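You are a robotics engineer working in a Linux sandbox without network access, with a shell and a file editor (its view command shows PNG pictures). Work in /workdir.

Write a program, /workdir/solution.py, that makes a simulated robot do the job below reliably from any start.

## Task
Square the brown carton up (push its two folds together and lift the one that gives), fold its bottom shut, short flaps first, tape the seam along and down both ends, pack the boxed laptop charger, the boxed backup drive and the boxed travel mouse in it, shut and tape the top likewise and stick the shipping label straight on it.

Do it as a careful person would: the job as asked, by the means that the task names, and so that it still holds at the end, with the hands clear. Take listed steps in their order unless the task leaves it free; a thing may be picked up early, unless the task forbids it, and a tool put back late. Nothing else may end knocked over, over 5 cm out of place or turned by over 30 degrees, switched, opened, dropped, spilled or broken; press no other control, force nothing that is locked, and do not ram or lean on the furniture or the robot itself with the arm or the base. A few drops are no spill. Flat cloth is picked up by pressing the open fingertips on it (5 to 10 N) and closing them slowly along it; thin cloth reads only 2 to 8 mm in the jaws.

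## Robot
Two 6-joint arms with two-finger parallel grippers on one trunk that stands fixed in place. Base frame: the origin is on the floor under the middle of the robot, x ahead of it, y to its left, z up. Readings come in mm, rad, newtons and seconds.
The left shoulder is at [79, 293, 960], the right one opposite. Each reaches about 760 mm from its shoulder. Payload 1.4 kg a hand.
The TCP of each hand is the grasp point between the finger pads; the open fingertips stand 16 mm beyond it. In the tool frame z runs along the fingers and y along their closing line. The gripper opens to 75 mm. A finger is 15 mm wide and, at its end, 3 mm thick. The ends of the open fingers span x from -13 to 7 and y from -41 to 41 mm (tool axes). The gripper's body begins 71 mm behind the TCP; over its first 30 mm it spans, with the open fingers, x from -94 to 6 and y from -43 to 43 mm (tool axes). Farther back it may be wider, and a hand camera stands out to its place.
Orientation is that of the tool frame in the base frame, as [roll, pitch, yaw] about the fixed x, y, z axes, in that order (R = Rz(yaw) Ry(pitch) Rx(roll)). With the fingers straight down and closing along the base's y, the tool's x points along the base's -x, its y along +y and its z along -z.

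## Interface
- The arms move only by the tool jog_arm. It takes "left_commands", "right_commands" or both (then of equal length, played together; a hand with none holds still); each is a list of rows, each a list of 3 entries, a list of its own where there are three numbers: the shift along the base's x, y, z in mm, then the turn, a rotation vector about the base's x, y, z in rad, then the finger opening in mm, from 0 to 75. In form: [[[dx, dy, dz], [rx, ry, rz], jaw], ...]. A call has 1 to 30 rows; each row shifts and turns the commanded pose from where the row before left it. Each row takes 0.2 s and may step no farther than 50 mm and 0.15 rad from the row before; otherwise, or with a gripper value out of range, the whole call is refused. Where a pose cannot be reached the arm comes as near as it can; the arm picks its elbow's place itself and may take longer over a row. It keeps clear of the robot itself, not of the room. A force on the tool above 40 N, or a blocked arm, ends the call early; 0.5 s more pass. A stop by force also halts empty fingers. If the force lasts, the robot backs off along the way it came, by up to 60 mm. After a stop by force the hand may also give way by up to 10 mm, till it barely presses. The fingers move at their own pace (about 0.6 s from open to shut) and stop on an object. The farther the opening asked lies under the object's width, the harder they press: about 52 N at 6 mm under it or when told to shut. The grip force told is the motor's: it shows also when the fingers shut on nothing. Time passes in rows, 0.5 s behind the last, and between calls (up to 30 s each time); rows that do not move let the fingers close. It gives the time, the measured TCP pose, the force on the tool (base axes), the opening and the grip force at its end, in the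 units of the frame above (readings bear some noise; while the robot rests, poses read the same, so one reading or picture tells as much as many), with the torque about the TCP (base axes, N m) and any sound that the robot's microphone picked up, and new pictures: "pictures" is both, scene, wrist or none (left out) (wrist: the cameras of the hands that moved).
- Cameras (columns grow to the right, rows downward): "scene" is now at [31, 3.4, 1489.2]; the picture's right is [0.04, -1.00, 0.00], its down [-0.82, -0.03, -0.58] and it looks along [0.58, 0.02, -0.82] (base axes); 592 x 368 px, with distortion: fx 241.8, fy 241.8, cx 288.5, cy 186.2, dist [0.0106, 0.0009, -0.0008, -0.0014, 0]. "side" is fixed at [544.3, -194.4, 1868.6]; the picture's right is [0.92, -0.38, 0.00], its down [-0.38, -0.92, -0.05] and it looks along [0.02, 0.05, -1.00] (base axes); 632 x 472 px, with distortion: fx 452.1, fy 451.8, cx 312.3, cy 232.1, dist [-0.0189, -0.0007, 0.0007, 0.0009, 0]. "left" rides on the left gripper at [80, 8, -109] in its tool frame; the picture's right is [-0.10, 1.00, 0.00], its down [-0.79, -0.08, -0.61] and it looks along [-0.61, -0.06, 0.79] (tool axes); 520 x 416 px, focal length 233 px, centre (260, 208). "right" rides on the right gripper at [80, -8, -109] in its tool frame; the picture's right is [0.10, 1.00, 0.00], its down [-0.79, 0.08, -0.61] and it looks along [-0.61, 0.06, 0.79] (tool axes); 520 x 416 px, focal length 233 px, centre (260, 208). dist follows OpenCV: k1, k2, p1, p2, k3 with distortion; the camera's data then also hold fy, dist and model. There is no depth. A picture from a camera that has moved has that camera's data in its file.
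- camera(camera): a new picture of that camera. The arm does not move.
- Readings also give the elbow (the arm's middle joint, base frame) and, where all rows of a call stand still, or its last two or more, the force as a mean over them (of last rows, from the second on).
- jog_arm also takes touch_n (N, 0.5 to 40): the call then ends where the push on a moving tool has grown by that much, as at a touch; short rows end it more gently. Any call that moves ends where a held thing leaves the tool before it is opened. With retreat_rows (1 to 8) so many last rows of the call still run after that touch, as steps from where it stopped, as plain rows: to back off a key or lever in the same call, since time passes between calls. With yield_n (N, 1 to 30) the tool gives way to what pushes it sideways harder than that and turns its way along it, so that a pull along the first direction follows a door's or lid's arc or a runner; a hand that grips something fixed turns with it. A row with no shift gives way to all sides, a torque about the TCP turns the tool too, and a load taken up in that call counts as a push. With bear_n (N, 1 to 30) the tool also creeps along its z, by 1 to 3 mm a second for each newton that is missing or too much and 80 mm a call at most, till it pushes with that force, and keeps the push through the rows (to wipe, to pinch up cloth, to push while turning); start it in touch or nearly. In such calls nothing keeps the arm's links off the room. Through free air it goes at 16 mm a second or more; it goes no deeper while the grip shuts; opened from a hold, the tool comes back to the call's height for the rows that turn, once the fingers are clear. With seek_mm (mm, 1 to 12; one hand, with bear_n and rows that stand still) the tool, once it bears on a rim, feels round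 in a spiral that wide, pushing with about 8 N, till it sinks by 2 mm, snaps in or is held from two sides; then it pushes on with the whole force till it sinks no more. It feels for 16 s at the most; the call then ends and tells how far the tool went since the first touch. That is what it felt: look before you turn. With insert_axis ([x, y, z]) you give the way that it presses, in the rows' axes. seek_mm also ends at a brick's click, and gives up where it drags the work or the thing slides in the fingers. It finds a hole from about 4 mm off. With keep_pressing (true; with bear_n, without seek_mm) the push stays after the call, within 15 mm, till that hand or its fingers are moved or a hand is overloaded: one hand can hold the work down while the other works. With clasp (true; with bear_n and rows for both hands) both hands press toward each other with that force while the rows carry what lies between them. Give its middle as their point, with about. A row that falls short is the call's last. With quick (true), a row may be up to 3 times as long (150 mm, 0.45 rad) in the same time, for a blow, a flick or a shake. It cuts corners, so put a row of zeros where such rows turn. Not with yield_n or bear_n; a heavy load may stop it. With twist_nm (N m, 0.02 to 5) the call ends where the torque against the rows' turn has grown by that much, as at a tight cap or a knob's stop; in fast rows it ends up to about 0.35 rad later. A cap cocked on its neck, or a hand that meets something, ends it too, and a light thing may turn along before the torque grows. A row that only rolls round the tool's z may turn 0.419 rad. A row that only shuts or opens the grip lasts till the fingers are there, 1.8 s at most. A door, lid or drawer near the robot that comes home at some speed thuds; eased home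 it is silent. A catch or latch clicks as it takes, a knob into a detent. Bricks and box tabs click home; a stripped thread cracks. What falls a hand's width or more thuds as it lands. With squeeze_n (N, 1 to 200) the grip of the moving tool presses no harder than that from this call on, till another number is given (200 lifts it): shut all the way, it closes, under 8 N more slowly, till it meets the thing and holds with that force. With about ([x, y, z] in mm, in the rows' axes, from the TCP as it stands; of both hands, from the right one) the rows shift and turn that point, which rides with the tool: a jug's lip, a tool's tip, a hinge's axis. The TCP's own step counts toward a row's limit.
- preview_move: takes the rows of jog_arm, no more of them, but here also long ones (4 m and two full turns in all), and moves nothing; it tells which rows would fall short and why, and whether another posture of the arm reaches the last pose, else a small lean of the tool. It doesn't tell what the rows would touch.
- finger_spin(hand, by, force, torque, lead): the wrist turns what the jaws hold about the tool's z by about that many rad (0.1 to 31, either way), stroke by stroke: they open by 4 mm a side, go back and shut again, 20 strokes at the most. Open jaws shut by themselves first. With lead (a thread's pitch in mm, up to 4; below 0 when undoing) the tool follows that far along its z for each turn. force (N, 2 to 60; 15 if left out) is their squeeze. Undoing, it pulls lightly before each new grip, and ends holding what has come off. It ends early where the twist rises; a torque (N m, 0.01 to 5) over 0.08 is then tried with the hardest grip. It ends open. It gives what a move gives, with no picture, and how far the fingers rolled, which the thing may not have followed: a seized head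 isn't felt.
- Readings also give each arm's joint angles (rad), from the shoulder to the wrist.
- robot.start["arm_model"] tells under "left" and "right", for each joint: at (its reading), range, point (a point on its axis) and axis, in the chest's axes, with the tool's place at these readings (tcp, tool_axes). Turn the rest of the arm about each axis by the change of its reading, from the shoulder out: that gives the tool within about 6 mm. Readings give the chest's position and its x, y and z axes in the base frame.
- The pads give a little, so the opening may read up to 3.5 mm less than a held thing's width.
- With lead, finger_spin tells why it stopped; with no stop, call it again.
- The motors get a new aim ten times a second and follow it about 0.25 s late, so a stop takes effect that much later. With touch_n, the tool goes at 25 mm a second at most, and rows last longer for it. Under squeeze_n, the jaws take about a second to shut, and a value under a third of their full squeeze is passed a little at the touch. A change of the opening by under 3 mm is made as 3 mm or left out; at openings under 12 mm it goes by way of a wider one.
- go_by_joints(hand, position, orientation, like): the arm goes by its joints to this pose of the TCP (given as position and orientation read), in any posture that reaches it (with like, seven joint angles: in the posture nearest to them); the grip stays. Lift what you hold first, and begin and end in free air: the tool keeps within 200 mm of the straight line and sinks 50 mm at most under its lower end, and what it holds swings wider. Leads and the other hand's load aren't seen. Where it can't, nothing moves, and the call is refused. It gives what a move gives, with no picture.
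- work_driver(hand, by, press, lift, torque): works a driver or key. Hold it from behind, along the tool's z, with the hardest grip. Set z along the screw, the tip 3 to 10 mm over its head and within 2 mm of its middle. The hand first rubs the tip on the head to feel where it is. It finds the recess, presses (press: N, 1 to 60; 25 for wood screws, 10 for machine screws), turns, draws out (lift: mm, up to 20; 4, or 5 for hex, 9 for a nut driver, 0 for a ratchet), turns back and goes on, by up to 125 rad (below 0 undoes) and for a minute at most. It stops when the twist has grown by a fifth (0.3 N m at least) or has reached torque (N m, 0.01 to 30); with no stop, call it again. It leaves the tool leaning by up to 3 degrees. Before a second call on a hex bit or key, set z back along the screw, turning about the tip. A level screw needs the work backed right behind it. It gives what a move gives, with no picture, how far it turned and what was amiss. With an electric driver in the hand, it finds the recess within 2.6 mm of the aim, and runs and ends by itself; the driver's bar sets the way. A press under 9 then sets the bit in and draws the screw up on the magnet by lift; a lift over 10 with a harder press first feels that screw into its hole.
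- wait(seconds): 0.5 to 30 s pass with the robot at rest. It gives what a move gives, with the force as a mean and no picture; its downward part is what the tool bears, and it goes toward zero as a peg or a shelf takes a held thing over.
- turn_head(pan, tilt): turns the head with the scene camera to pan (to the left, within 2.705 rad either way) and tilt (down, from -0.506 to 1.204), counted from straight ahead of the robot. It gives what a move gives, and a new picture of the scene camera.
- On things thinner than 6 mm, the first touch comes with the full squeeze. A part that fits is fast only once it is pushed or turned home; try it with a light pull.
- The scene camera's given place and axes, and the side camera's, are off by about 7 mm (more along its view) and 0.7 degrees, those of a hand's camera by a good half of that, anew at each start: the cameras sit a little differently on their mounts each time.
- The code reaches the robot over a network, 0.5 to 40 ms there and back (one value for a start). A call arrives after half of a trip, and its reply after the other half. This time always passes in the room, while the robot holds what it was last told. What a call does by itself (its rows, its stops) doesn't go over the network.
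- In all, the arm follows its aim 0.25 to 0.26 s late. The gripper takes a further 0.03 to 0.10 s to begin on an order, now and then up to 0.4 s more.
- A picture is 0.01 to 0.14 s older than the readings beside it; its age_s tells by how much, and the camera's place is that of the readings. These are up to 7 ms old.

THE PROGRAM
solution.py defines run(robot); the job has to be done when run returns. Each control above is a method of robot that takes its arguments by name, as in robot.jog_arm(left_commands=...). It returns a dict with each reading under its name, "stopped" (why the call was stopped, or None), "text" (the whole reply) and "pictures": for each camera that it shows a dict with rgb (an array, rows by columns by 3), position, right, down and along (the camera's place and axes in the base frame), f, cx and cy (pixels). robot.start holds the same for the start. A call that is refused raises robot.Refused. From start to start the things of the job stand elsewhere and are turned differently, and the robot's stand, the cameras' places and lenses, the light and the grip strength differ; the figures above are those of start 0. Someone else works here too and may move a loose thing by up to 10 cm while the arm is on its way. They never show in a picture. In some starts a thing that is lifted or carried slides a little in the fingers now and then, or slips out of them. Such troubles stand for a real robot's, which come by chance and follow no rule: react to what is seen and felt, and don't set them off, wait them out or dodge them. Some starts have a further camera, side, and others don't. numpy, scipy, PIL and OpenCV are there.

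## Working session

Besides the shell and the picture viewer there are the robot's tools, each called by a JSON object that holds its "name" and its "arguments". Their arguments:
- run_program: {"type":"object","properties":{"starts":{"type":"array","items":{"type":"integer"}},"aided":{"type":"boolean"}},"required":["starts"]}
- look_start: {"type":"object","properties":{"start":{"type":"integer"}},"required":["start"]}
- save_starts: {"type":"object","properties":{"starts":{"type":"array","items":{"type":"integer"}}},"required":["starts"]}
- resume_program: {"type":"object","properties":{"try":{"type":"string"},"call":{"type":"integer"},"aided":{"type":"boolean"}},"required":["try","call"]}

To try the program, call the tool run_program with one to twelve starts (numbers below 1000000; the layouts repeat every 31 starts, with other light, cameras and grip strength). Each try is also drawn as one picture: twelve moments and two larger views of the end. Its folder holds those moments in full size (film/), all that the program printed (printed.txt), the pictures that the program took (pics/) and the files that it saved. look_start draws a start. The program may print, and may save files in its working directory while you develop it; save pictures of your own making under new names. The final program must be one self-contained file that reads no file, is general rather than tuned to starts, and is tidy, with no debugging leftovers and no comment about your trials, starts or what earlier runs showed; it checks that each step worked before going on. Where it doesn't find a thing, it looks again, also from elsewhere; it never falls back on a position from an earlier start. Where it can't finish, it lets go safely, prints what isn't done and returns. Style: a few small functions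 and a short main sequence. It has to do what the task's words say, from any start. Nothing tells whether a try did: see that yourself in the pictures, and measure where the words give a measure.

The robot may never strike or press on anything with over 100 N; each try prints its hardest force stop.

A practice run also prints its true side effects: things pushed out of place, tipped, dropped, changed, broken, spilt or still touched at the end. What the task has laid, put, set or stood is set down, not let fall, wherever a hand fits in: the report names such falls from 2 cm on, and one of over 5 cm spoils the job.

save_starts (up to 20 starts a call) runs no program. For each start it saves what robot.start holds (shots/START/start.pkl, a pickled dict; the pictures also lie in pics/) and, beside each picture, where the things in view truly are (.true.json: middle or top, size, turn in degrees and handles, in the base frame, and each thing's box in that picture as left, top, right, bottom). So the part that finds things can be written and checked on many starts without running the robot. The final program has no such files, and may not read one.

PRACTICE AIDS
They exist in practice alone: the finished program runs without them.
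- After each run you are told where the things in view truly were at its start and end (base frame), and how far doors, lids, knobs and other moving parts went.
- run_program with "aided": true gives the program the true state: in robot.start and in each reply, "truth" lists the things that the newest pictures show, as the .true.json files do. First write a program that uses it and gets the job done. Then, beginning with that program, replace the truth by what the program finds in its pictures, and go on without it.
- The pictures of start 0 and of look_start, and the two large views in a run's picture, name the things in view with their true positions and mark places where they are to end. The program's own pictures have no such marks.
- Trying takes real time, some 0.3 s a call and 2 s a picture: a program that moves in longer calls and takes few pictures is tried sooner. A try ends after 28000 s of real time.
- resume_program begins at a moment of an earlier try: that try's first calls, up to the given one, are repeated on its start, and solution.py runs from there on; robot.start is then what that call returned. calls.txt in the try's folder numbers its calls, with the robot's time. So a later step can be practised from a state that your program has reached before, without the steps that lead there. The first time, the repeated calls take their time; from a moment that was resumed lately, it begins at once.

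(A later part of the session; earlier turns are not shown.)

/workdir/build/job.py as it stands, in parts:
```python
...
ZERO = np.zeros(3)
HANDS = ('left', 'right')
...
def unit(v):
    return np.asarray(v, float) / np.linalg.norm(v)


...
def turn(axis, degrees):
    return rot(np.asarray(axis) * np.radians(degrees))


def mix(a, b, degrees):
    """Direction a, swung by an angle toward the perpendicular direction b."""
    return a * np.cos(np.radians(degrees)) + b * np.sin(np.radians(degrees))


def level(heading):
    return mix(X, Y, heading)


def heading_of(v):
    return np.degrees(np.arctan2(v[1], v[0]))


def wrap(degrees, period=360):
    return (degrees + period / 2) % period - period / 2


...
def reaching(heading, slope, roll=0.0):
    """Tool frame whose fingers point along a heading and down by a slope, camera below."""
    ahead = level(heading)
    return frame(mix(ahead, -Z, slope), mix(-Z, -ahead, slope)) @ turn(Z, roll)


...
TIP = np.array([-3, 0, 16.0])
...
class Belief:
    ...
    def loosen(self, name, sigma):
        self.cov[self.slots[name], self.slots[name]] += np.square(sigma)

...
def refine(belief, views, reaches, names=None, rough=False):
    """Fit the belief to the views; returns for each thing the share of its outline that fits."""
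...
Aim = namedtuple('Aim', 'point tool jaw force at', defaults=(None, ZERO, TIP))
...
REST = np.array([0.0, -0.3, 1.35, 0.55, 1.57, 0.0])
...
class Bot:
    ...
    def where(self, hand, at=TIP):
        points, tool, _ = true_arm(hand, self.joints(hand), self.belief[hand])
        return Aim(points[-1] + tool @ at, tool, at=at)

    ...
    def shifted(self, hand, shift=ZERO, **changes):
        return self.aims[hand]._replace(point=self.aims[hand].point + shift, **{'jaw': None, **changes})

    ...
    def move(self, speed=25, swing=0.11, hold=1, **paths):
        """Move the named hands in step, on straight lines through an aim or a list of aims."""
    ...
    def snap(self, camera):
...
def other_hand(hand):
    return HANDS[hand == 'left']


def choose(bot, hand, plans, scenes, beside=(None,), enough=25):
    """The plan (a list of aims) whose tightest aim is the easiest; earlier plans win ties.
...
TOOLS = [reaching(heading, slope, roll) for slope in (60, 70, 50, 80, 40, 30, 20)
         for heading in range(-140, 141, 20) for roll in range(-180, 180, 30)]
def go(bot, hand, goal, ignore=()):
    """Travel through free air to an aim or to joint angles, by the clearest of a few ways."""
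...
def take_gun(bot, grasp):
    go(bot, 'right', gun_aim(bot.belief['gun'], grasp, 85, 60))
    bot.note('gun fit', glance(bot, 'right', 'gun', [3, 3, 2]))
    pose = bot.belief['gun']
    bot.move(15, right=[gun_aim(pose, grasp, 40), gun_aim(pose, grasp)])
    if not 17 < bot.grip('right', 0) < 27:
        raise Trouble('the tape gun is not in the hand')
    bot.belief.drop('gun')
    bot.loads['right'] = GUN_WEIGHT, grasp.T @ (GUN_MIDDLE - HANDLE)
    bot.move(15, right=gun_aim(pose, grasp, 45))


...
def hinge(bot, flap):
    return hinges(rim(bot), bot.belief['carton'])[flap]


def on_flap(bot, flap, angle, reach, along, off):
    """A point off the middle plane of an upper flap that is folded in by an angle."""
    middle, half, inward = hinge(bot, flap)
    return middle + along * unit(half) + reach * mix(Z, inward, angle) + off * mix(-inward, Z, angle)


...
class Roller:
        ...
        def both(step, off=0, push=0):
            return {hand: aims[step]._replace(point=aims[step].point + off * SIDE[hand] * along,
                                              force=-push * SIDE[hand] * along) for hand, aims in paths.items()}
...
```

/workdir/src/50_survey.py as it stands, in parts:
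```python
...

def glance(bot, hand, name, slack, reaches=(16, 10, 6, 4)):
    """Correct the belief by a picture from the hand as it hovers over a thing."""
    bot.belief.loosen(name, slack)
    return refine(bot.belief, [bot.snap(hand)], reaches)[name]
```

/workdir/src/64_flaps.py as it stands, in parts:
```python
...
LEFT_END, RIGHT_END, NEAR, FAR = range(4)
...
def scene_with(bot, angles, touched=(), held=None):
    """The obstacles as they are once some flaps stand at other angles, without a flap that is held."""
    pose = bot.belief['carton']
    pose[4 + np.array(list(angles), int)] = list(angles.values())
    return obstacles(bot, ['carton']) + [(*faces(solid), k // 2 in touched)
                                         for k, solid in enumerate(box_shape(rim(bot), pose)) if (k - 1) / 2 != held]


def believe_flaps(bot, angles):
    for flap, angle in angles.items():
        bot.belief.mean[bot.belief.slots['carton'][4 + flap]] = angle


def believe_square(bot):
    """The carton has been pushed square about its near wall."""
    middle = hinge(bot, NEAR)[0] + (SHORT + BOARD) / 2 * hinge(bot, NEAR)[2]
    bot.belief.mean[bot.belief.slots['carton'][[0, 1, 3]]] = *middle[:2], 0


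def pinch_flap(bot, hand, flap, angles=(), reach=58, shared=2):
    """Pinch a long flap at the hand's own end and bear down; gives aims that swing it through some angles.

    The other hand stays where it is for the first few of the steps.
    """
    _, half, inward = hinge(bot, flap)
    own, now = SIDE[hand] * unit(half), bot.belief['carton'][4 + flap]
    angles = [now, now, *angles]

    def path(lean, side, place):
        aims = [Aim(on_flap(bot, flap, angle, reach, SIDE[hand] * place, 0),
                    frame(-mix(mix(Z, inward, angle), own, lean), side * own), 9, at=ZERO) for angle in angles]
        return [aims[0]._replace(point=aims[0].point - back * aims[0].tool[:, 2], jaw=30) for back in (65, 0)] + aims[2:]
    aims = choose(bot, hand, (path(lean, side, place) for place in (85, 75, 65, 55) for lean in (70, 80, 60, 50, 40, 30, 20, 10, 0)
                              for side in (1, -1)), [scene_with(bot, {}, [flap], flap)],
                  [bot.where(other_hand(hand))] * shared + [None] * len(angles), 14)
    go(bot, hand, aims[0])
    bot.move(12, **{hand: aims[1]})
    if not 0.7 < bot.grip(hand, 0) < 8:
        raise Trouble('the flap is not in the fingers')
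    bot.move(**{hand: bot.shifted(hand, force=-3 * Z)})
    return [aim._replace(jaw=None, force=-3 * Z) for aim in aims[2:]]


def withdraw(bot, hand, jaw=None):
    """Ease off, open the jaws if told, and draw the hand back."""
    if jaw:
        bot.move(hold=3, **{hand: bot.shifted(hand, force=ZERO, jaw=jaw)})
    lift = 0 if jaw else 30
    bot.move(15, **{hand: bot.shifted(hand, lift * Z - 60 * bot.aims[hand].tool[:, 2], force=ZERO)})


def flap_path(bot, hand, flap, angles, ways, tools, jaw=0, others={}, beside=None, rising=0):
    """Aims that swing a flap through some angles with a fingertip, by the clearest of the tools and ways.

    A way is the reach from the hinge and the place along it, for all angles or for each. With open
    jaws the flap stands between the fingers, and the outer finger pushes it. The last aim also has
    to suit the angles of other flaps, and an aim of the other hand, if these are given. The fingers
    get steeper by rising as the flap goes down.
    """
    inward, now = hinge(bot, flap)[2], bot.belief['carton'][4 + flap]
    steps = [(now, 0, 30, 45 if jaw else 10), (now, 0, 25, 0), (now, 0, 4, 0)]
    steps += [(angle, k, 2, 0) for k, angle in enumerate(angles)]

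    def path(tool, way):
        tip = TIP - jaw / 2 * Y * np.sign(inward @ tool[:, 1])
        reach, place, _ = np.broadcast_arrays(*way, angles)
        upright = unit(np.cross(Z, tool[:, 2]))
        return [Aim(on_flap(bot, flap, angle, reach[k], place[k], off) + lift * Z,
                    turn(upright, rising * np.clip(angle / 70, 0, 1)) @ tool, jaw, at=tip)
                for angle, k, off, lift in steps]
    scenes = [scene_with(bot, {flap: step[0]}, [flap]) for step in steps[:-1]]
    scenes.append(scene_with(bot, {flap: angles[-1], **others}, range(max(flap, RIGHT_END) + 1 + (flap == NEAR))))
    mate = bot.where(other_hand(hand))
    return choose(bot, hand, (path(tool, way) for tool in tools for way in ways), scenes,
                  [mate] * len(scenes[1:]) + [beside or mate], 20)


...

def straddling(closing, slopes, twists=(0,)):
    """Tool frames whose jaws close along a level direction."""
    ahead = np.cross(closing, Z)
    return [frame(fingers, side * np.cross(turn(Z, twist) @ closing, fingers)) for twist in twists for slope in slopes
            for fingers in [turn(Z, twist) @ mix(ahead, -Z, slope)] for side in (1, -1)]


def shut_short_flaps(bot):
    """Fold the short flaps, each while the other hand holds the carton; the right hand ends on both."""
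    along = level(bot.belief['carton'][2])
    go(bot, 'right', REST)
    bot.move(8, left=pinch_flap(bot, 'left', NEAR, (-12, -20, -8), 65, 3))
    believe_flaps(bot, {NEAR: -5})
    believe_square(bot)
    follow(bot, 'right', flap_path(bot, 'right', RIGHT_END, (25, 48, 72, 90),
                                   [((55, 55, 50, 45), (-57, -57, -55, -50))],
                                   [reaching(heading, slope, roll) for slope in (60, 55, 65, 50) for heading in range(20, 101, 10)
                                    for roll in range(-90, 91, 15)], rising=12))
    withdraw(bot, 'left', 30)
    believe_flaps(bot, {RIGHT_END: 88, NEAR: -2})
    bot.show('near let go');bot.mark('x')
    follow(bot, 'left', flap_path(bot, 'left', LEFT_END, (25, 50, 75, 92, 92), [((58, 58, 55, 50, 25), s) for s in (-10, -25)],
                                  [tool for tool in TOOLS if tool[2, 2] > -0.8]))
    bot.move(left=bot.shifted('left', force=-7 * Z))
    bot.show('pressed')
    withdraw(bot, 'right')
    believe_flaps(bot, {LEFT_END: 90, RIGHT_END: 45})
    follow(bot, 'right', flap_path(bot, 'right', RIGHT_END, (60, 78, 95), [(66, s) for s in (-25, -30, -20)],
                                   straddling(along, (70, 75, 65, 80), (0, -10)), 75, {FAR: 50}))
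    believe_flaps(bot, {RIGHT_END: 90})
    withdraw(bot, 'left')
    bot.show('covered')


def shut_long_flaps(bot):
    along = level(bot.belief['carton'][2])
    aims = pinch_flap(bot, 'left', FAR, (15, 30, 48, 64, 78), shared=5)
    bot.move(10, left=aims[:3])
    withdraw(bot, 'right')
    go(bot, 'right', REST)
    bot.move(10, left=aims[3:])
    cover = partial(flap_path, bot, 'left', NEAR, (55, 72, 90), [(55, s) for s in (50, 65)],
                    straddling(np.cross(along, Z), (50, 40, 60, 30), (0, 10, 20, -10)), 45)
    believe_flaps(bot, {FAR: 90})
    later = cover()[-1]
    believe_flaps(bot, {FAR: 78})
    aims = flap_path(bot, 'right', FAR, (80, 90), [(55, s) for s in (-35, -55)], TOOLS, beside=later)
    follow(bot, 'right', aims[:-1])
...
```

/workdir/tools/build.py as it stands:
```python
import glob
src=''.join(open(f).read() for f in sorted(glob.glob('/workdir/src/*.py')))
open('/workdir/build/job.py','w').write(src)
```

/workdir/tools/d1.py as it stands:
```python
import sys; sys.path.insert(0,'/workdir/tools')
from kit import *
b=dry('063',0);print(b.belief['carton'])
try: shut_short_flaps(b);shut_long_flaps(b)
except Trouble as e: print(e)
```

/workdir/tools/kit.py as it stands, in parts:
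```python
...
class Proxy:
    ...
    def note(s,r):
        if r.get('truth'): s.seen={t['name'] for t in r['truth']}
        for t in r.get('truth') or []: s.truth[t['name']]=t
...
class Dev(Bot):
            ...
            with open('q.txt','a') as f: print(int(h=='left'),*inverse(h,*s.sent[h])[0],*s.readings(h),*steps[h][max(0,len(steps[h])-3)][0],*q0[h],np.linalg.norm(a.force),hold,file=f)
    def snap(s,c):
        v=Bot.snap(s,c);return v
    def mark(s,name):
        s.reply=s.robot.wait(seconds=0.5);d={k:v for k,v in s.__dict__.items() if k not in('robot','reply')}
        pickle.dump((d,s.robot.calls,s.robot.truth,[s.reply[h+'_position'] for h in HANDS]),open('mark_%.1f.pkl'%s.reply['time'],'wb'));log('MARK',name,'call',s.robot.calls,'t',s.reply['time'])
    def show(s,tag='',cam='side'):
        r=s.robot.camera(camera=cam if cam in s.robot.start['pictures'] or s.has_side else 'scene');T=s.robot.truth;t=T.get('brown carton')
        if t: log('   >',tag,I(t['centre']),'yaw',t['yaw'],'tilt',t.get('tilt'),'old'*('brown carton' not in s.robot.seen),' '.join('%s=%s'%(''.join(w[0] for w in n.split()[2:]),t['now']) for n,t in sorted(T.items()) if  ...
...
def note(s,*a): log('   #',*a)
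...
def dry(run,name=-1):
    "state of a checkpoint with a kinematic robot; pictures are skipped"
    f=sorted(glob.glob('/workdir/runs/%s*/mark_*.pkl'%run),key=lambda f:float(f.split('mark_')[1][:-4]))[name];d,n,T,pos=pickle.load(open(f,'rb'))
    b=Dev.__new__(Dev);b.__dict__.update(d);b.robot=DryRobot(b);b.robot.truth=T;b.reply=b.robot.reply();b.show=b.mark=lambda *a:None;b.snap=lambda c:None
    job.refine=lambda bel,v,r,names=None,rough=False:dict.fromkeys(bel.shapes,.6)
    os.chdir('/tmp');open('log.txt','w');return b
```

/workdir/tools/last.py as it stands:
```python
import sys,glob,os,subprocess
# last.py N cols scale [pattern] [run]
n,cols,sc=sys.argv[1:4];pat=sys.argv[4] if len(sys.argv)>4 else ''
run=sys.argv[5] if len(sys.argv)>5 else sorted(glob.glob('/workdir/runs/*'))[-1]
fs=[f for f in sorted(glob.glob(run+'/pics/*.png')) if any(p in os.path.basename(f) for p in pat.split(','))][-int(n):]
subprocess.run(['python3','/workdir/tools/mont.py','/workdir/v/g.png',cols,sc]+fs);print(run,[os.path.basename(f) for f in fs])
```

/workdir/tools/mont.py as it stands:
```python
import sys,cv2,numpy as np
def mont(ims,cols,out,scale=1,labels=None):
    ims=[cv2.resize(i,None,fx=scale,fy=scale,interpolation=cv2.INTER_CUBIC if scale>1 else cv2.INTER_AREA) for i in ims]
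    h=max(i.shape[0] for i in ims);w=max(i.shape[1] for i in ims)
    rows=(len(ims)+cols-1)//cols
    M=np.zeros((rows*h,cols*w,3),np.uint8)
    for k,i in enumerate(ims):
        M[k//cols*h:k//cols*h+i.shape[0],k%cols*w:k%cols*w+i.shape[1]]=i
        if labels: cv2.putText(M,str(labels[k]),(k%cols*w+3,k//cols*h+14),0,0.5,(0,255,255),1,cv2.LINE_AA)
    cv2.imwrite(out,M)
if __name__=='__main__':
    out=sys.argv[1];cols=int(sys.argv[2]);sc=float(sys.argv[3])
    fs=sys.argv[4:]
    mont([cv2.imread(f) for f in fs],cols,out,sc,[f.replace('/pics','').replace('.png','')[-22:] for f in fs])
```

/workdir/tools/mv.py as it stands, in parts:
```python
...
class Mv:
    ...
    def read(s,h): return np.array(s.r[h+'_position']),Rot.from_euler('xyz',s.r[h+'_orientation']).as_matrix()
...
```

{"name": "resume_program", "arguments": {"try": "063_start1", "call": 119, "aided": true}}

```text
start 1: the program ran to its end; ended at 290 s after 30 calls; force stops 0; side effects: carton left bottom is still touched; carton right bottom is still touched; carton front bottom is still touched; picture: runs/076_start1/film.png
truly, at the start (base frame, mm): brown carton middle [450.0, -115.0, 742.0], turned -90.0 degrees; boxed laptop charger middle [350.0, 186.0, 757.0], turned 62.0 degrees; brown carton inside top [410.0, -115.0, 818.0], turned -90.0 degrees; boxed backup drive middle [489.0, 132.0, 752.0], turned -122.0 degrees; boxed travel mouse middle [402.0, 323.0, 758.0], turned 32.0 degrees; shipping label middle [614.0, 120.0, 815.0], turned -90.0 degrees; brown carton left bottom flap middle [370.0, -85.0, 748.0], turned to 0.0 degrees (shut 90.0, open 0.0); brown carton front bottom flap middle [366.0, -115.0, 742.0], turned to 0.0 degrees (shut 90.0, open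 0.0); brown carton left wall middle [450.0, -85.0, 748.0], turned to 2.0 degrees (shut 90.0, open 0.0); brown carton back bottom flap middle [366.0, -265.0, 751.0], turned to 0.0 degrees (shut 90.0, open 0.0); brown carton back wall middle [450.0, -265.0, 751.0], turned to 178.0 degrees (shut 90.0, open 0.0); brown carton left top flap middle [530.0, -85.0, 748.0], turned to 0.0 degrees (shut 90.0, open 0.0); brown carton front top flap middle [534.0, -115.0, 742.0], turned to 0.0 degrees (shut 90.0, open 0.0); brown carton back top flap middle [534.0, -265.0, 751.0], turned to 0.0 degrees (shut 90.0, open 0.0); label feeder middle [640.0, 120.0, 777.0], turned -90.0 degrees
truly, at the end (base frame, mm): brown carton middle [381.0, -205.0, 861.0], turned -50.0 degrees; boxed laptop charger middle [350.0, 186.0, 757.0], turned 62.0 degrees; brown carton inside top [440.0, -156.0, 902.0], turned -50.0 degrees; boxed backup drive middle [489.0, 132.0, 752.0], turned -122.0 degrees; boxed travel mouse middle [402.0, 323.0, 758.0], turned 32.0 degrees; shipping label middle [614.0, 120.0, 815.0], turned -90.0 degrees; brown carton left bottom flap middle [378.0, -84.0, 941.0], turned to 14.4 degrees (shut 90.0, open 0.0); brown carton right bottom flap middle [487.0, -210.0, 906.0], turned to 87.0 degrees (shut 90.0, open 0.0); brown carton front bottom flap middle [379.0, -207.0, 945.0], turned to -3.6 degrees (shut 90.0, open 0.0); brown carton right wall middle [511.0, -240.0, 862.0], turned to 87.4 degrees (shut 90.0, open 0.0); brown carton left wall middle [373.0, -77.0, 862.0], turned to 87.4 degrees (shut 90.0, open 0.0); brown carton back bottom flap middle [505.0, -109.0, 946.0], turned to -4.7 degrees (shut 90.0, open 0.0); brown carton front top flap middle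 [382.0, -205.0, 778.0], turned to 0.3 degrees (shut 90.0, open 0.0); brown carton back wall middle [503.0, -111.0, 862.0], turned to 92.6 degrees (shut 90.0, open 0.0); brown carton right top flap middle [511.0, -239.0, 782.0], turned to 0.2 degrees (shut 90.0, open 0.0); brown carton left top flap middle [373.0, -76.0, 782.0], turned to -0.0 degrees (shut 90.0, open 0.0)
truly, parts that move: brown carton left bottom flap turns from 90 (shut) to 0 (open) degrees: 0 at the start, 0 to 14.4 on the way, 14.4 at the end; brown carton front bottom flap turns from 90 (shut) to 0 (open) degrees: 0 at the start, -6.6 to 0 on the way, -3.6 at the end; brown carton left wall turns from 90 (shut) to 0 (open) degrees: 2 at the start, 2 to 87.4 on the way, 87.4 at the end; brown carton back bottom flap turns from 90 (shut) to 0 (open) degrees: 0 at the start, -4.7 to 0 on the way, -4.7 at the end; brown carton back wall turns from 90 (shut) to 0 (open) degrees: 178 at the start, 92.6 to 178 on the way, 92.6 at the end; brown carton left top flap turns from 90 (shut) to 0 (open) degrees: 0 at the start, 0 to 0 on the way, -0 at the end; brown carton front top flap turns from 90 (shut) to 0 (open) degrees: 0 at the start, -2.9 to 1.5 on the way, 0.3 at the end; brown carton back top flap turns from 90 (shut) to 0 (open) degrees: 0 at the start, -0.2 to 0 on the way, -0.1 at the end
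```

```bash
cd /workdir && tools/lg 90 150 | grep -v '^go:' | tail -n +6; python3 tools/last.py 2 2 1 left
```

```text
 # ease right 2 (70, 65, 30)
follow:1116 274 r [437 -241 907] e [-2 -4 2] [-1 0 1] F [1 -2 4] g0 
 > right [381 -205 862] yaw -50 tilt 88 bbf=-4.7 fbf=-6.6 ftf=-2 lw=87.4 rbf=86.5 
withdraw:1083 276 l [335 -169 973] e [0 1 1] [0 0 0] F [0 0 0] g30 
withdraw:1085 277 l [305 -148 1017] e [0 -2 0] [0 0 -1] F [1 -1 0] g30 
 > near let go [380 -206 861] yaw -49 tilt 89 bbf=-4.7 fbf=-3.3 lw=87.4 rbf=86.5 
MARK x call 132 t 278.4
 # ease left 20 (-40, 50, -90)
f:8 286 l [343 -85 960] e [-2 4 -1] [1 0 -1] F [-1 2 -1] g0 
 > [381 -206 861] yaw -49 tilt 89 bbf=-4.7 fbf=-3.5 lw=87.4 rbf=86.9 
f:10 287 l [348 -91 960] e [-1 3 0] [0 0 -1] F [0 1 0] g0 
 > [381 -206 861] yaw -49 tilt 89 bbf=-4.7 fbf=-3.5 lw=87.4 rbf=87 
f:10 288 l [353 -96 959] e [-1 3 0] [0 0 -1] F [-2 3 0] g0 
 > [381 -206 861] yaw -49 tilt 90 bbf=-4.7 fbf=-3.5 lbf=4.3 lw=87.4 rbf=87 
f:10 289 l [356 -101 957] e [-3 4 -1] [1 0 -1] F [-3 4 1] g0 
 > [381 -205 861] yaw -49 tilt 90 bbf=-4.7 fbf=-3.6 lbf=9.4 lw=87.4 rbf=87 
f:10 290 l [360 -104 955] e [-3 6 -2] [1 1 0] F [-3 5 2] g0 
 > [381 -205 861] yaw -50 tilt 90 bbf=-4.7 fbf=-3.6 lbf=14.4 lw=87.4 rbf=87 
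FAILED Trouble('x') [('run', 13), ('shut_short_flaps', 1141), ('f', 11)]
 > [381 -205 861] yaw -50 tilt 90 bbf=-4.7 fbf=-3.6 lbf=14.4 lw=87.4 rbf=87 
/workdir/runs/076_start1 ['177_left.png', '180_left.png']
```

View /workdir/v/g.png

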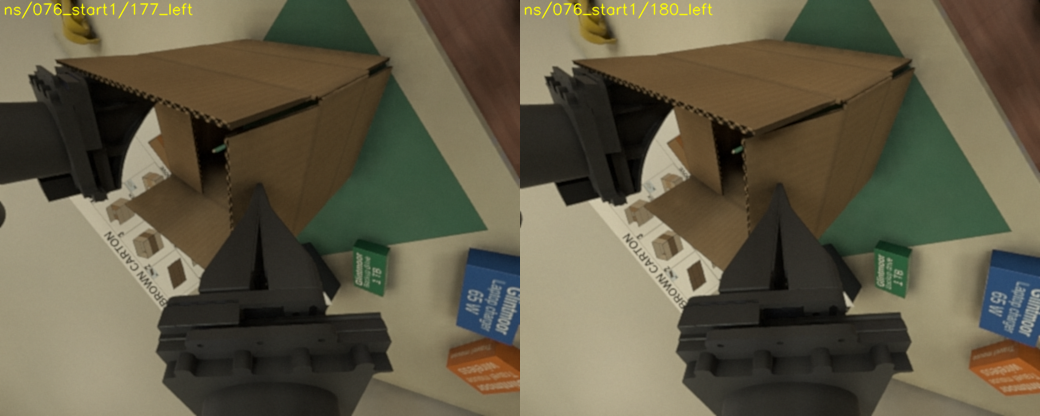

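```bash
cd /workdir && python3 - <<'EOF'
s=open('src/64_flaps.py').read()
s=s.replace("    bot.show('near let go');bot.mark('x')\n","")
s=s.replace("(25, 50, 75, 92, 92), [((58, 58, 55, 50, 25), s) for s in (-10, -25)]","(25, 50, 75, 92), [((60, 58, 52, 45), s) for s in (-10, -25)]")
s=s.replace("    bot.move(left=bot.shifted('left', force=-7 * Z))\n    bot.show('pressed')\n","")
open('src/64_flaps.py','w').write(s)
EOF
tools/sol <<'EOF'
shut_short_flaps(b);b.mark('shorts');shut_long_flaps(b);b.mark('shut')
EOF
```

```text
(no output)
```

{"name": "resume_program", "arguments": {"try": "063_start1", "call": 119, "aided": true}}

```text
start 1: the program ran to its end; ended at 291 s after 17 calls; force stops 0; side effects: carton left bottom is still touched; picture: runs/077_start1/film.png
truly, at the start (base frame, mm): brown carton middle [450.0, -115.0, 742.0], turned -90.0 degrees; boxed laptop charger middle [350.0, 186.0, 757.0], turned 62.0 degrees; brown carton inside top [410.0, -115.0, 818.0], turned -90.0 degrees; boxed backup drive middle [489.0, 132.0, 752.0], turned -122.0 degrees; boxed travel mouse middle [402.0, 323.0, 758.0], turned 32.0 degrees; shipping label middle [614.0, 120.0, 815.0], turned -90.0 degrees; brown carton left bottom flap middle [370.0, -85.0, 748.0], turned to 0.0 degrees (shut 90.0, open 0.0); brown carton front bottom flap middle [366.0, -115.0, 742.0], turned to 0.0 degrees (shut 90.0, open 0.0); brown carton left wall middle [450.0, -85.0, 748.0], turned to 2.0 degrees (shut 90.0, open 0.0); brown carton back bottom flap middle [366.0, -265.0, 751.0], turned to 0.0 degrees (shut 90.0, open 0.0); brown carton back wall middle [450.0, -265.0, 751.0], turned to 178.0 degrees (shut 90.0, open 0.0); brown carton left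 top flap middle [530.0, -85.0, 748.0], turned to 0.0 degrees (shut 90.0, open 0.0); brown carton front top flap middle [534.0, -115.0, 742.0], turned to 0.0 degrees (shut 90.0, open 0.0); brown carton back top flap middle [534.0, -265.0, 751.0], turned to 0.0 degrees (shut 90.0, open 0.0); label feeder middle [640.0, 120.0, 777.0], turned -90.0 degrees
truly, at the end (base frame, mm): brown carton middle [407.0, -228.0, 861.0], turned -62.0 degrees; boxed laptop charger middle [350.0, 186.0, 757.0], turned 62.0 degrees; brown carton inside top [474.0, -192.0, 901.0], turned -62.0 degrees; boxed backup drive middle [489.0, 132.0, 752.0], turned -122.0 degrees; boxed travel mouse middle [402.0, 323.0, 758.0], turned 32.0 degrees; shipping label middle [614.0, 120.0, 815.0], turned -90.0 degrees; brown carton left bottom flap middle [428.0, -105.0, 941.0], turned to 5.1 degrees (shut 90.0, open 0.0); brown carton front bottom flap middle [406.0, -229.0, 945.0], turned to -1.5 degrees (shut 90.0, open 0.0); brown carton left wall middle [426.0, -102.0, 861.0], turned to 86.5 degrees (shut 90.0, open 0.0); brown carton right bottom flap middle [514.0, -263.0, 927.0], turned to 51.4 degrees (shut 90.0, open 0.0); brown carton left top flap middle [426.0, -102.0, 782.0], turned to -0.0 degrees (shut 90.0, open 0.0); brown carton back bottom flap middle [549.0, -162.0, 945.0], turned to -5.3 degrees (shut 90.0, open 0.0); brown carton right wall middle [527.0, -290.0, 861.0], turned to 86.5 degrees (shut 90.0, open 0.0); brown carton front top flap middle [407.0, -228.0, 778.0], turned to 1.4 degrees (shut 90.0, open 0.0); brown carton back wall middle [546.0, -164.0, 861.0], turned to 93.5 degrees (shut 90.0, open 0.0); brown carton back top flap middle [546.0, -164.0, 778.0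], turned to -0.2 degrees (shut 90.0, open 0.0)
truly, parts that move: brown carton left bottom flap turns from 90 (shut) to 0 (open) degrees: 0 at the start, 0 to 13.6 on the way, 5.1 at the end; brown carton front bottom flap turns from 90 (shut) to 0 (open) degrees: 0 at the start, -7.8 to 0 on the way, -1.5 at the end; brown carton left wall turns from 90 (shut) to 0 (open) degrees: 2 at the start, 2 to 87.4 on the way, 86.5 at the end; brown carton back bottom flap turns from 90 (shut) to 0 (open) degrees: 0 at the start, -5.3 to 0 on the way, -5.3 at the end; brown carton back wall turns from 90 (shut) to 0 (open) degrees: 178 at the start, 92.6 to 178 on the way, 93.5 at the end; brown carton left top flap turns from 90 (shut) to 0 (open) degrees: 0 at the start, 0 to 0 on the way, -0 at the end; brown carton front top flap turns from 90 (shut) to 0 (open) degrees: 0 at the start, -3.5 to 5.4 on the way, 1.4 at the end; brown carton back top flap turns from 90 (shut) to 0 (open) degrees: 0 at the start, -0.2 to 0 on the way, -0.2 at the end
```

```bash
cd /workdir && tools/lg 90 150 | grep -v '^go:' | tail -n +10
```

```text
withdraw:1085 277 l [305 -148 1017] e [0 -2 0] [0 0 -1] F [1 -3 1] g30 
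 # ease left 20 (-80, 50, 0)
follow:1116 289 l [357 -106 901] e [-20 20 -3] [4 5 0] F [-5 9 11] g0 
 > left [392 -206 861] yaw -62 tilt 90 bbf=-5.3 fbf=-2.7 ftf=5.4 lbf=13.6 lw=87.4 rbf=87.9 
withdraw:1085 291 r [435 -252 992] e [1 -3 -1] [0 -1 0] F [-2 1 -1] g0 
 # ease right -19 (31, 65, 0)
FAILED Trouble('the right hand finds no room') [('run', 5), ('shut_short_flaps', 1144), ('flap_path', 1110)]
 > [407 -228 861] yaw -62 tilt 90 bbf=-5.3 lbf=5.1 lw=86.5 rbf=51.4 
```

```bash
cd /workdir && tools/sol <<'EOF'
tool=reaching(-40,50,-90);P=lambda a,off=2,r=62:Aim(on_flap(b,LEFT_END,a,r,-35,off),tool,0)
go(b,'left',P(0,30));b.move(12,left=P(0,4));n=hinge(b,LEFT_END)[2];p=P(0,2)
for d in(8,16,24,32,40,48,56):
    b.move(6,hold=3,left=p._replace(point=p.point+d*n-(62-np.sqrt(62**2-max(0,d-12)**2))*Z));b.show()
b.snap('left');b.snap('right')
EOF
```

```text
(no output)
```

{"name": "resume_program", "arguments": {"try": "076_start1", "call": 132, "aided": true}}

```text
start 1: the program ran to its end; ended at 297 s after 19 calls; force stops 0; side effects: carton left bottom is still touched; carton right bottom is still touched; carton front bottom is still touched; picture: runs/078_start1/film.png
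truly, at the start (base frame, mm): brown carton middle [450.0, -115.0, 742.0], turned -90.0 degrees; boxed laptop charger middle [350.0, 186.0, 757.0], turned 62.0 degrees; brown carton inside top [410.0, -115.0, 818.0], turned -90.0 degrees; boxed backup drive middle [489.0, 132.0, 752.0], turned -122.0 degrees; boxed travel mouse middle [402.0, 323.0, 758.0], turned 32.0 degrees; shipping label middle [614.0, 120.0, 815.0], turned -90.0 degrees; brown carton left bottom flap middle [370.0, -85.0, 748.0], turned to 0.0 degrees (shut 90.0, open 0.0); brown carton front bottom flap middle [366.0, -115.0, 742.0], turned to 0.0 degrees (shut 90.0, open 0.0); brown carton left wall middle [450.0, -85.0, 748.0], turned to 2.0 degrees (shut 90.0, open 0.0); brown carton back bottom flap middle [366.0, -265.0, 751.0], turned to 0.0 degrees (shut 90.0, open 0.0); brown carton back wall middle [450.0, -265.0, 751.0], turned to 178.0 degrees (shut 90.0, open 0.0); brown carton left top flap middle [530.0, -85.0, 748.0], turned to 0.0 degrees (shut 90.0, open 0.0); brown carton front top flap middle [534.0, -115.0, 742.0], turned to 0.0 degrees (shut 90.0, open 0.0); brown carton back top flap middle [534.0, -265.0, 751.0], turned to 0.0 degrees (shut 90.0, open 0.0); label feeder middle [640.0, 120.0, 777.0], turned -90.0 degrees
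truly, at the end (base frame, mm): brown carton middle [385.0, -203.0, 861.0], turned -52.0 degrees; boxed laptop charger middle [350.0, 186.0, 757.0], turned 62.0 degrees; brown carton inside top [445.0, -156.0, 902.0], turned -52.0 degrees; boxed backup drive middle [489.0, 132.0, 752.0], turned -122.0 degrees; boxed travel mouse middle [402.0, 323.0, 758.0], turned 32.0 degrees; shipping label middle [614.0, 120.0, 815.0], turned -90.0 degrees; brown carton left bottom flap middle [397.0, -97.0, 931.0], turned to 45.4 degrees (shut 90.0, open 0.0); brown carton right bottom flap middle [490.0, -212.0, 905.0], turned to 87.5 degrees (shut 90.0, open 0.0); brown carton front bottom flap middle [382.0, -205.0, 945.0], turned to -3.7 degrees (shut 90.0, open 0.0); brown carton right wall middle [513.0, -243.0, 862.0], turned to 87.4 degrees (shut 90.0, open 0.0); brown carton left wall middle [382.0, -74.0, 862.0], turned to 87.4 degrees (shut 90.0, open 0.0); brown carton back bottom flap middle [512.0, -113.0, 946.0], turned to -4.7 degrees (shut 90.0, open 0.0); brown carton front top flap middle [385.0, -203.0, 778.0], turned to 0.3 degrees (shut 90.0, open 0.0); brown carton back wall middle [510.0, -114.0, 863.0], turned to 92.6 degrees (shut 90.0, open 0.0); brown carton right top flap middle [513.0, -243.0, 782.0], turned to 0.2 degrees (shut 90.0, open 0.0); brown carton left top flap middle [382.0, -74.0, 782.0], turned to -0.0 degrees (shut 90.0, open 0.0)
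truly, parts that move: brown carton left bottom flap turns from 90 (shut) to 0 (open) degrees: 0 at the start, 0 to 45.4 on the way, 45.4 at the end; brown carton front bottom flap turns from 90 (shut) to 0 (open) degrees: 0 at the start, -6.6 to 0 on the way, -3.7 at the end; brown carton left wall turns from 90 (shut) to 0 (open) degrees: 2 at the start, 2 to 87.4 on the way, 87.4 at the end; brown carton back bottom flap turns from 90 (shut) to 0 (open) degrees: 0 at the start, -4.7 to 0 on the way, -4.7 at the end; brown carton back wall turns from 90 (shut) to 0 (open) degrees: 178 at the start, 92.6 to 178 on the way, 92.6 at the end; brown carton left top flap turns from 90 (shut) to 0 (open) degrees: 0 at the start, 0 to 0 on the way, -0 at the end; brown carton front top flap turns from 90 (shut) to 0 (open) degrees: 0 at the start, -2.9 to 1.5 on the way, 0.3 at the end; brown carton back top flap turns from 90 (shut) to 0 (open) degrees: 0 at the start, -0.2 to 0 on the way, -0.1 at the end
```

```bash
cd /workdir && tools/lg 90 150 | grep -v '^go:'; python3 tools/last.py 2 2 1 left,right
```

```text
run:6 286 l [337 -94 966] e [-1 2 1] [0 0 -1] F [0 1 1] g0 
run:8 288 l [343 -102 966] e [-1 1 1] [0 0 -1] F [-1 2 0] g0 
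 > [381 -206 861] yaw -49 tilt 90 bbf=-4.7 fbf=-3.5 lbf=2.6 lw=87.4 rbf=87 
run:8 289 l [348 -107 964] e [-2 3 -1] [1 0 0] F [-3 3 0] g0 
 > [381 -205 861] yaw -49 tilt 90 bbf=-4.7 fbf=-3.6 lbf=8.1 lw=87.4 rbf=87 
run:8 291 l [351 -112 963] e [-3 4 -1] [1 1 0] F [-3 4 1] g0 
 > [381 -205 861] yaw -49 tilt 90 bbf=-4.7 fbf=-3.6 lbf=14 lw=87.4 rbf=87 
run:8 292 l [355 -115 957] e [-4 7 -5] [2 1 0] F [-3 4 1] g0 
 > [385 -203 862] yaw -52 tilt 90 bbf=-4.7 fbf=-3.7 lbf=18.2 lw=87.4 rbf=87.4 
run:8 294 l [361 -120 956] e [-4 7 -3] [1 1 0] F [-3 4 1] g0 
 > [385 -203 862] yaw -52 tilt 90 bbf=-4.7 fbf=-3.7 lbf=25.7 lw=87.4 rbf=87.4 
run:8 295 l [364 -127 951] e [-6 7 -2] [1 1 0] F [-4 4 2] g0 
 > [385 -203 861] yaw -52 tilt 90 bbf=-4.7 fbf=-3.7 lbf=34.3 lw=87.4 rbf=87.5 
run:8 297 l [370 -134 944] e [-5 6 -3] [1 1 0] F [-3 4 2] g0 
 > [385 -203 861] yaw -52 tilt 90 bbf=-4.7 fbf=-3.7 lbf=45.4 lw=87.4 rbf=87.5 
/workdir/runs/078_start1 ['184_left.png', '185_right.png']
```

View /workdir/v/g.png

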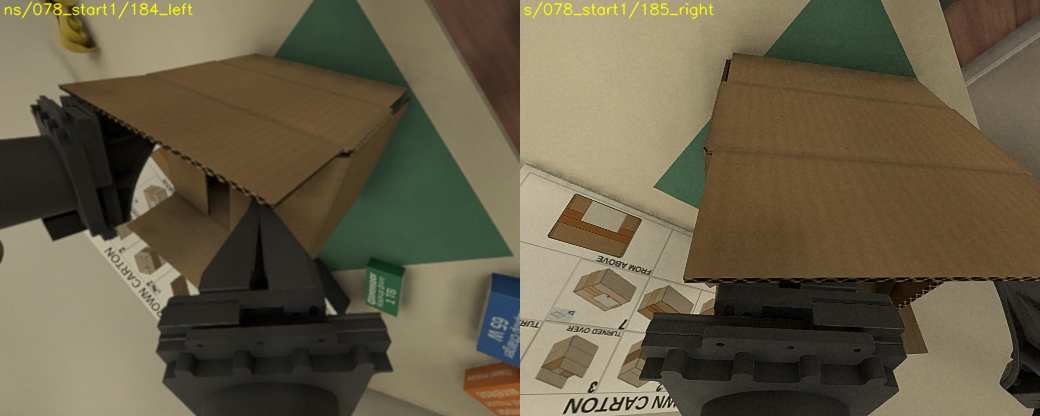

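```bash
cd /workdir && python3 - <<'EOF'
s=open('src/50_survey.py').read()
s=s.replace('''def glance(bot, hand, name, slack, reaches=(16, 10, 6, 4)):
    """Correct the belief by a picture from the hand as it hovers over a thing."""
    bot.belief.loosen(name, slack)
    return refine(bot.belief, [bot.snap(hand)], reaches)[name]''','''def glance(bot, cameras, name, slack, reaches=(16, 10, 6, 4)):
    """Correct the belief by pictures from where the hands are."""
    bot.belief.loosen(name, slack)
    return refine(bot.belief, [bot.snap(camera) for camera in cameras], reaches)[name]''')
open('src/50_survey.py','w').write(s)
for f in('60_gun','62_square'):
    s=open('src/%s.py'%f).read();s=s.replace("glance(bot, 'right',","glance(bot, ['right'],");open('src/%s.py'%f,'w').write(s)
s=open('src/64_flaps.py').read()
a=s.index('def flap_path');e=s.index('def straddling')
s=s[:a]+'''def flap_path(bot, hand, flap, angles, ways, tools, jaw=0, others={}, beside=None, rising=0, push=3):
    """Aims that swing a flap through some angles with a fingertip, by the clearest of the tools and ways.

    A way is the reach from the hinge and the place along it, for all angles or for each. With open
    jaws the flap stands between the fingers, and the outer finger pushes it. The last aim also has
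    to suit the angles of other flaps, and an aim of the other hand, if these are given. The fingers
    get steeper by rising as the flap goes down.
    """
    inward, now = hinge(bot, flap)[2], bot.belief['carton'][4 + flap]
    steps = [(now, 0, 30, 45 if jaw else 10), (now, 0, 25, 0), (now, 0, 4, 0)]
    steps += [(angle, k, 2, 0) for k, angle in enumerate(angles)]

    def path(tool, way):
        tip = TIP - jaw / 2 * Y * np.sign(inward @ tool[:, 1])
        reach, place, _ = np.broadcast_arrays(*way, angles)
        upright = unit(np.cross(Z, tool[:, 2]))
        return [Aim(on_flap(bot, flap, angle, reach[k], place[k], off) + lift * Z,
                    turn(upright, rising * np.clip(angle / 70, 0, 1)) @ tool, jaw,
                    push * (off == 2) * mix(inward, -Z, angle), tip) for angle, k, off, lift in steps]
    scenes = [scene_with(bot, {flap: step[0]}, [flap]) for step in steps[:-1]]
    scenes.append(scene_with(bot, {flap: angles[-1], **others}, range(max(flap, RIGHT_END) + 1 + (flap == NEAR))))
    mate = bot.where(other_hand(hand))
    return choose(bot, hand, (path(tool, way) for tool in tools for way in ways), scenes,
                  [mate] * len(scenes[1:]) + [beside or mate], 20)


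def approach(bot, hand, flap, aims):
    """Go to the first of some aims at a flap and look at the carton; gives the aims as they should then be."""
    go(bot, hand, aims[0])
    middle, half, _ = hinge(bot, flap)
    bot.note('fit', round(glance(bot, HANDS, 'carton', [7, 7, 3, 1, 4, 4, 3, 3]), 2), bot.belief['carton'], bot.miss())
    spin = turn(Z, heading_of(hinge(bot, flap)[1]) - heading_of(half))
    return [aim._replace(point=hinge(bot, flap)[0] + spin @ (aim.point - middle), tool=spin @ aim.tool) for aim in aims]


def press_flap(bot, hand, flap, angles, *plan, **options):
    bot.move(10, **{hand: approach(bot, hand, flap, flap_path(bot, hand, flap, angles, *plan, **options))})
    believe_flaps(bot, {flap: angles[-1]})
    bot.show(hand)


'''+s[e:]
a=s.index('def shut_short_flaps')
s=s[:a]+'''def shut_short_flaps(bot):
    """Fold the short flaps, each while the other hand holds the carton; the right hand ends on both."""
    along = level(bot.belief['carton'][2])
    go(bot, 'right', REST)
    bot.move(8, left=pinch_flap(bot, 'left', NEAR, (-12, -20, -8), 65, 3))
    believe_flaps(bot, {NEAR: -7})
    believe_square(bot)
    tools = [reaching(heading, slope, roll) for slope in (60, 55, 65, 50) for heading in range(20, 111, 10)
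             for roll in range(-90, 91, 15)]
    bot.move(10, right=approach(bot, 'right', RIGHT_END, flap_path(
        bot, 'right', RIGHT_END, (25, 48, 72, 90), [((60, 58, 55, 50), (-57, -57, -55, -50))], tools, rising=12)))
    believe_flaps(bot, {RIGHT_END: 52})
    bot.show('folded')
    bot.move(15, right=bot.shifted('right', 55 * Z - 25 * along, force=ZERO))
    press_flap(bot, 'right', RIGHT_END, (70, 88), [(22, s) for s in (-15, -25, -5)], tools, push=9)
    withdraw(bot, 'left', 30)
    believe_flaps(bot, {NEAR: -3})
    press_flap(bot, 'left', LEFT_END, (22, 45, 70, 92), [((62, 60, 55, 48), s) for s in (-10, -20)],
               [tool for tool in TOOLS if tool[2, 2] > -0.8])
    withdraw(bot, 'right')
    believe_flaps(bot, {RIGHT_END: 52})
    press_flap(bot, 'right', RIGHT_END, (65, 78, 92), [(68, s) for s in (-25, -30, -20)],
               straddling(along, (70, 75, 65, 80), (0, -10)), 75, {FAR: 50})
    withdraw(bot, 'left')
    bot.show('covered')


def shut_long_flaps(bot):
    along = level(bot.belief['carton'][2])
    aims = pinch_flap(bot, 'left', FAR, (15, 30, 48, 64, 78), shared=5)
    bot.move(10, left=aims[:3])
    withdraw(bot, 'right')
    go(bot, 'right', REST)
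    bot.move(10, left=aims[3:])
    cover = (bot, 'left', NEAR, (55, 72, 90), [(55, s) for s in (50, 65)],
             straddling(np.cross(along, Z), (50, 40, 60, 30), (0, 10, 20, -10)), 45)
    believe_flaps(bot, {FAR: 90})
    later = flap_path(*cover)[-1]
    believe_flaps(bot, {FAR: 78})
    aims = approach(bot, 'right', FAR, flap_path(bot, 'right', FAR, (80, 90), [(55, s) for s in (-35, -55)], TOOLS, beside=later))
    bot.move(10, right=aims[:-1])
    withdraw(bot, 'left', 14)
    bot.show('left away')
    bot.move(12, right=aims[-1]._replace(force=-8 * Z))
    believe_flaps(bot, {FAR: 90})
    bot.show('far down')
    bot.move(10, left=pinch_flap(bot, 'left', NEAR, (15, 30, 48, 64, 78, 60, 40), shared=9))
    believe_flaps(bot, {NEAR: 38})
    withdraw(bot, 'left', 30)
    bot.show('released')
    press_flap(*cover)
    bot.move(left=bot.shifted('left', force=-12 * Z))
    withdraw(bot, 'right')
    go(bot, 'right', REST)
    bot.show('shut')
'''
s=s.replace('''    go(bot, hand, aims[0])
    bot.move(12, **{hand: aims[1]})
    if not 0.7''','''    aims = approach(bot, hand, flap, aims)
    bot.move(12, **{hand: aims[:2]})
    if not 0.7''')
open('src/64_flaps.py','w').write(s)
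s=open('tools/kit.py').read()
s=s.replace("    def snap(s,c):","""    def miss(s):
        T=s.robot.truth;w=[T.get('brown carton '+n) for n in('left wall','right wall')]
        if None in w or not w[0]['name'] in s.robot.seen or not w[1]['name'] in s.robot.seen: return ''
        a,c=[np.array(x['centre']) for x in w];p=s.belief['carton'];e=p[:2]-(a+c)[:2]/2
        return 'ERR along %.1f across %.1f yaw %.1f'%(e@level(p[2])[:2],e@level(p[2]-90)[:2],wrap(p[2]-heading_of(a-c),180))
    def snap(s,c):""")
s=s.replace("b.snap=lambda c:None","b.snap=lambda c:None;b.miss=lambda:''")
open('tools/kit.py','w').write(s)
EOF
tools/sol <<'EOF'
shut_short_flaps(b);b.mark('shorts');shut_long_flaps(b);b.mark('shut')
EOF
python3 tools/d1.py; grep ease /tmp/log.txt
```

```text
[ 448.2 -175.9  130.6  -16.8   -0.     0.7   -0.5   -3.9]
the right hand finds no room
   # ease left 14 (-49, 50, 1)
   # ease right 5 (70, 65, 30)
   # ease right 18 (50, 65, 15)
   # ease left 20 (-80, 50, 0)
   # ease right -19 (31, 80, 0)
```

```bash
cd /workdir && python3 - <<'EOF'
s=open('src/64_flaps.py').read()
a=s.index('def shut_short_flaps');e=s.index("    withdraw(bot, 'right')\n    believe_flaps(bot, {RIGHT_END: 52})")
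s=s[:a]+'''def pin_short_flap(bot, hand, flap, places, tools, rising=0):
    """Break a short flap's crease, then press it down near its hinge, which holds the carton fast."""
    press_flap(bot, hand, flap, (22, 45, 70, 90), [((62, 60, 55, 50), places)], tools, rising=rising)
    bot.move(15, **{hand: bot.shifted(hand, 55 * Z - 25 * hinge(bot, flap)[2], force=ZERO)})
    believe_flaps(bot, {flap: 52})
    press_flap(bot, hand, flap, (70, 88), [(22, place) for place in (-15, -25, -5)], tools, push=9)


def shut_short_flaps(bot):
    """Fold the short flaps, each while the other hand holds the carton; the right hand ends on both."""
    along = level(bot.belief['carton'][2])
    go(bot, 'right', REST)
    bot.move(8, left=pinch_flap(bot, 'left', NEAR, (-12, -20, -8), 65, 3))
    believe_flaps(bot, {NEAR: -7})
    believe_square(bot)
    pin_short_flap(bot, 'right', RIGHT_END, (-57, -57, -55, -50),
                   [reaching(heading, slope, roll) for slope in (60, 55, 65, 50) for heading in range(20, 111, 10)
                    for roll in range(-90, 91, 15)], 12)
    withdraw(bot, 'left', 30)
    believe_flaps(bot, {NEAR: -3})
    pin_short_flap(bot, 'left', LEFT_END, -15, [tool for tool in TOOLS if tool[2, 2] > -0.8])
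'''+s[e:]
open('src/64_flaps.py','w').write(s)
EOF
python3 tools/build.py;python3 tools/d1.py; grep ease /tmp/log.txt
```

```text
[ 448.2 -175.9  130.6  -16.8   -0.     0.7   -0.5   -3.9]
the right hand finds no room
   # ease left 14 (-49, 50, 1)
   # ease right 6 (70, 65, 30)
   # ease right 18 (50, 65, 15)
   # ease left 20 (-80, 50, 0)
   # ease left 20 (-100, 50, 0)
   # ease right -15 (31, 80, 0)
```

{"name": "resume_program", "arguments": {"try": "063_start1", "call": 119, "aided": true}}

```text
start 1: the program ran to its end; ended at 309 s after 36 calls; force stops 0; side effects: carton left bottom is still touched; picture: runs/079_start1/film.png
truly, at the start (base frame, mm): brown carton middle [450.0, -115.0, 742.0], turned -90.0 degrees; boxed laptop charger middle [350.0, 186.0, 757.0], turned 62.0 degrees; brown carton inside top [410.0, -115.0, 818.0], turned -90.0 degrees; boxed backup drive middle [489.0, 132.0, 752.0], turned -122.0 degrees; boxed travel mouse middle [402.0, 323.0, 758.0], turned 32.0 degrees; shipping label middle [614.0, 120.0, 815.0], turned -90.0 degrees; brown carton left bottom flap middle [370.0, -85.0, 748.0], turned to 0.0 degrees (shut 90.0, open 0.0); brown carton front bottom flap middle [366.0, -115.0, 742.0], turned to 0.0 degrees (shut 90.0, open 0.0); brown carton left wall middle [450.0, -85.0, 748.0], turned to 2.0 degrees (shut 90.0, open 0.0); brown carton back bottom flap middle [366.0, -265.0, 751.0], turned to 0.0 degrees (shut 90.0, open 0.0); brown carton back wall middle [450.0, -265.0, 751.0], turned to 178.0 degrees (shut 90.0, open 0.0); brown carton left top flap middle [530.0, -85.0, 748.0], turned to 0.0 degrees (shut 90.0, open 0.0); brown carton front top flap middle [534.0, -115.0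, 742.0], turned to 0.0 degrees (shut 90.0, open 0.0); brown carton back top flap middle [534.0, -265.0, 751.0], turned to 0.0 degrees (shut 90.0, open 0.0); label feeder middle [640.0, 120.0, 777.0], turned -90.0 degrees
truly, at the end (base frame, mm): brown carton middle [370.0, -206.0, 861.0], turned -49.0 degrees; boxed laptop charger middle [350.0, 186.0, 757.0], turned 62.0 degrees; brown carton inside top [428.0, -156.0, 901.0], turned -49.0 degrees; boxed backup drive middle [489.0, 132.0, 752.0], turned -122.0 degrees; boxed travel mouse middle [402.0, 323.0, 758.0], turned 32.0 degrees; shipping label middle [614.0, 120.0, 815.0], turned -90.0 degrees; brown carton left bottom flap middle [383.0, -102.0, 895.0], turned to 102.3 degrees (shut 90.0, open 0.0); brown carton left wall middle [358.0, -74.0, 861.0], turned to 90.4 degrees (shut 90.0, open 0.0); brown carton right bottom flap middle [477.0, -213.0, 926.0], turned to 53.3 degrees (shut 90.0, open 0.0); brown carton front bottom flap middle [369.0, -206.0, 945.0], turned to -0.9 degrees (shut 90.0, open 0.0); brown carton back bottom flap middle [489.0, -102.0, 945.0], turned to -6.1 degrees (shut 90.0, open 0.0); brown carton back wall middle [485.0, -105.0, 861.0], turned to 89.6 degrees (shut 90.0, open 0.0); brown carton left top flap middle [358.0, -74.0, 782.0], turned to -0.0 degrees (shut 90.0, open 0.0); brown carton right wall middle [498.0, -236.0, 861.0], turned to 90.4 degrees (shut 90.0, open 0.0); brown carton front top flap middle [369.0, -206.0, 778.0], turned to -0.9 degrees (shut 90.0, open 0.0); brown carton back top flap middle [485.0, -105.0, 778.0], turned to 0.9 degrees (shut 90.0, open 0.0)
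truly, parts that move: brown carton left bottom flap turns from 90 (shut) to 0 (open) degrees: 0 at the start, 0 to 102.3 on the way, 102.3 at the end; brown carton front bottom flap turns from 90 (shut) to 0 (open) degrees: 0 at the start, -8.1 to 0 on the way, -0.9 at the end; brown carton left wall turns from 90 (shut) to 0 (open) degrees: 2 at the start, 2 to 94 on the way, 90.4 at the end; brown carton back bottom flap turns from 90 (shut) to 0 (open) degrees: 0 at the start, -6.1 to 0 on the way, -6.1 at the end; brown carton back wall turns from 90 (shut) to 0 (open) degrees: 178 at the start, 86 to 178 on the way, 89.6 at the end; brown carton left top flap turns from 90 (shut) to 0 (open) degrees: 0 at the start, 0 to 0 on the way, -0 at the end; brown carton front top flap turns from 90 (shut) to 0 (open) degrees: 0 at the start, -3.5 to 1.5 on the way, -0.9 at the end; brown carton back top flap turns from 90 (shut) to 0 (open) degrees: 0 at the start, -0.2 to 1.1 on the way, 0.9 at the end
```

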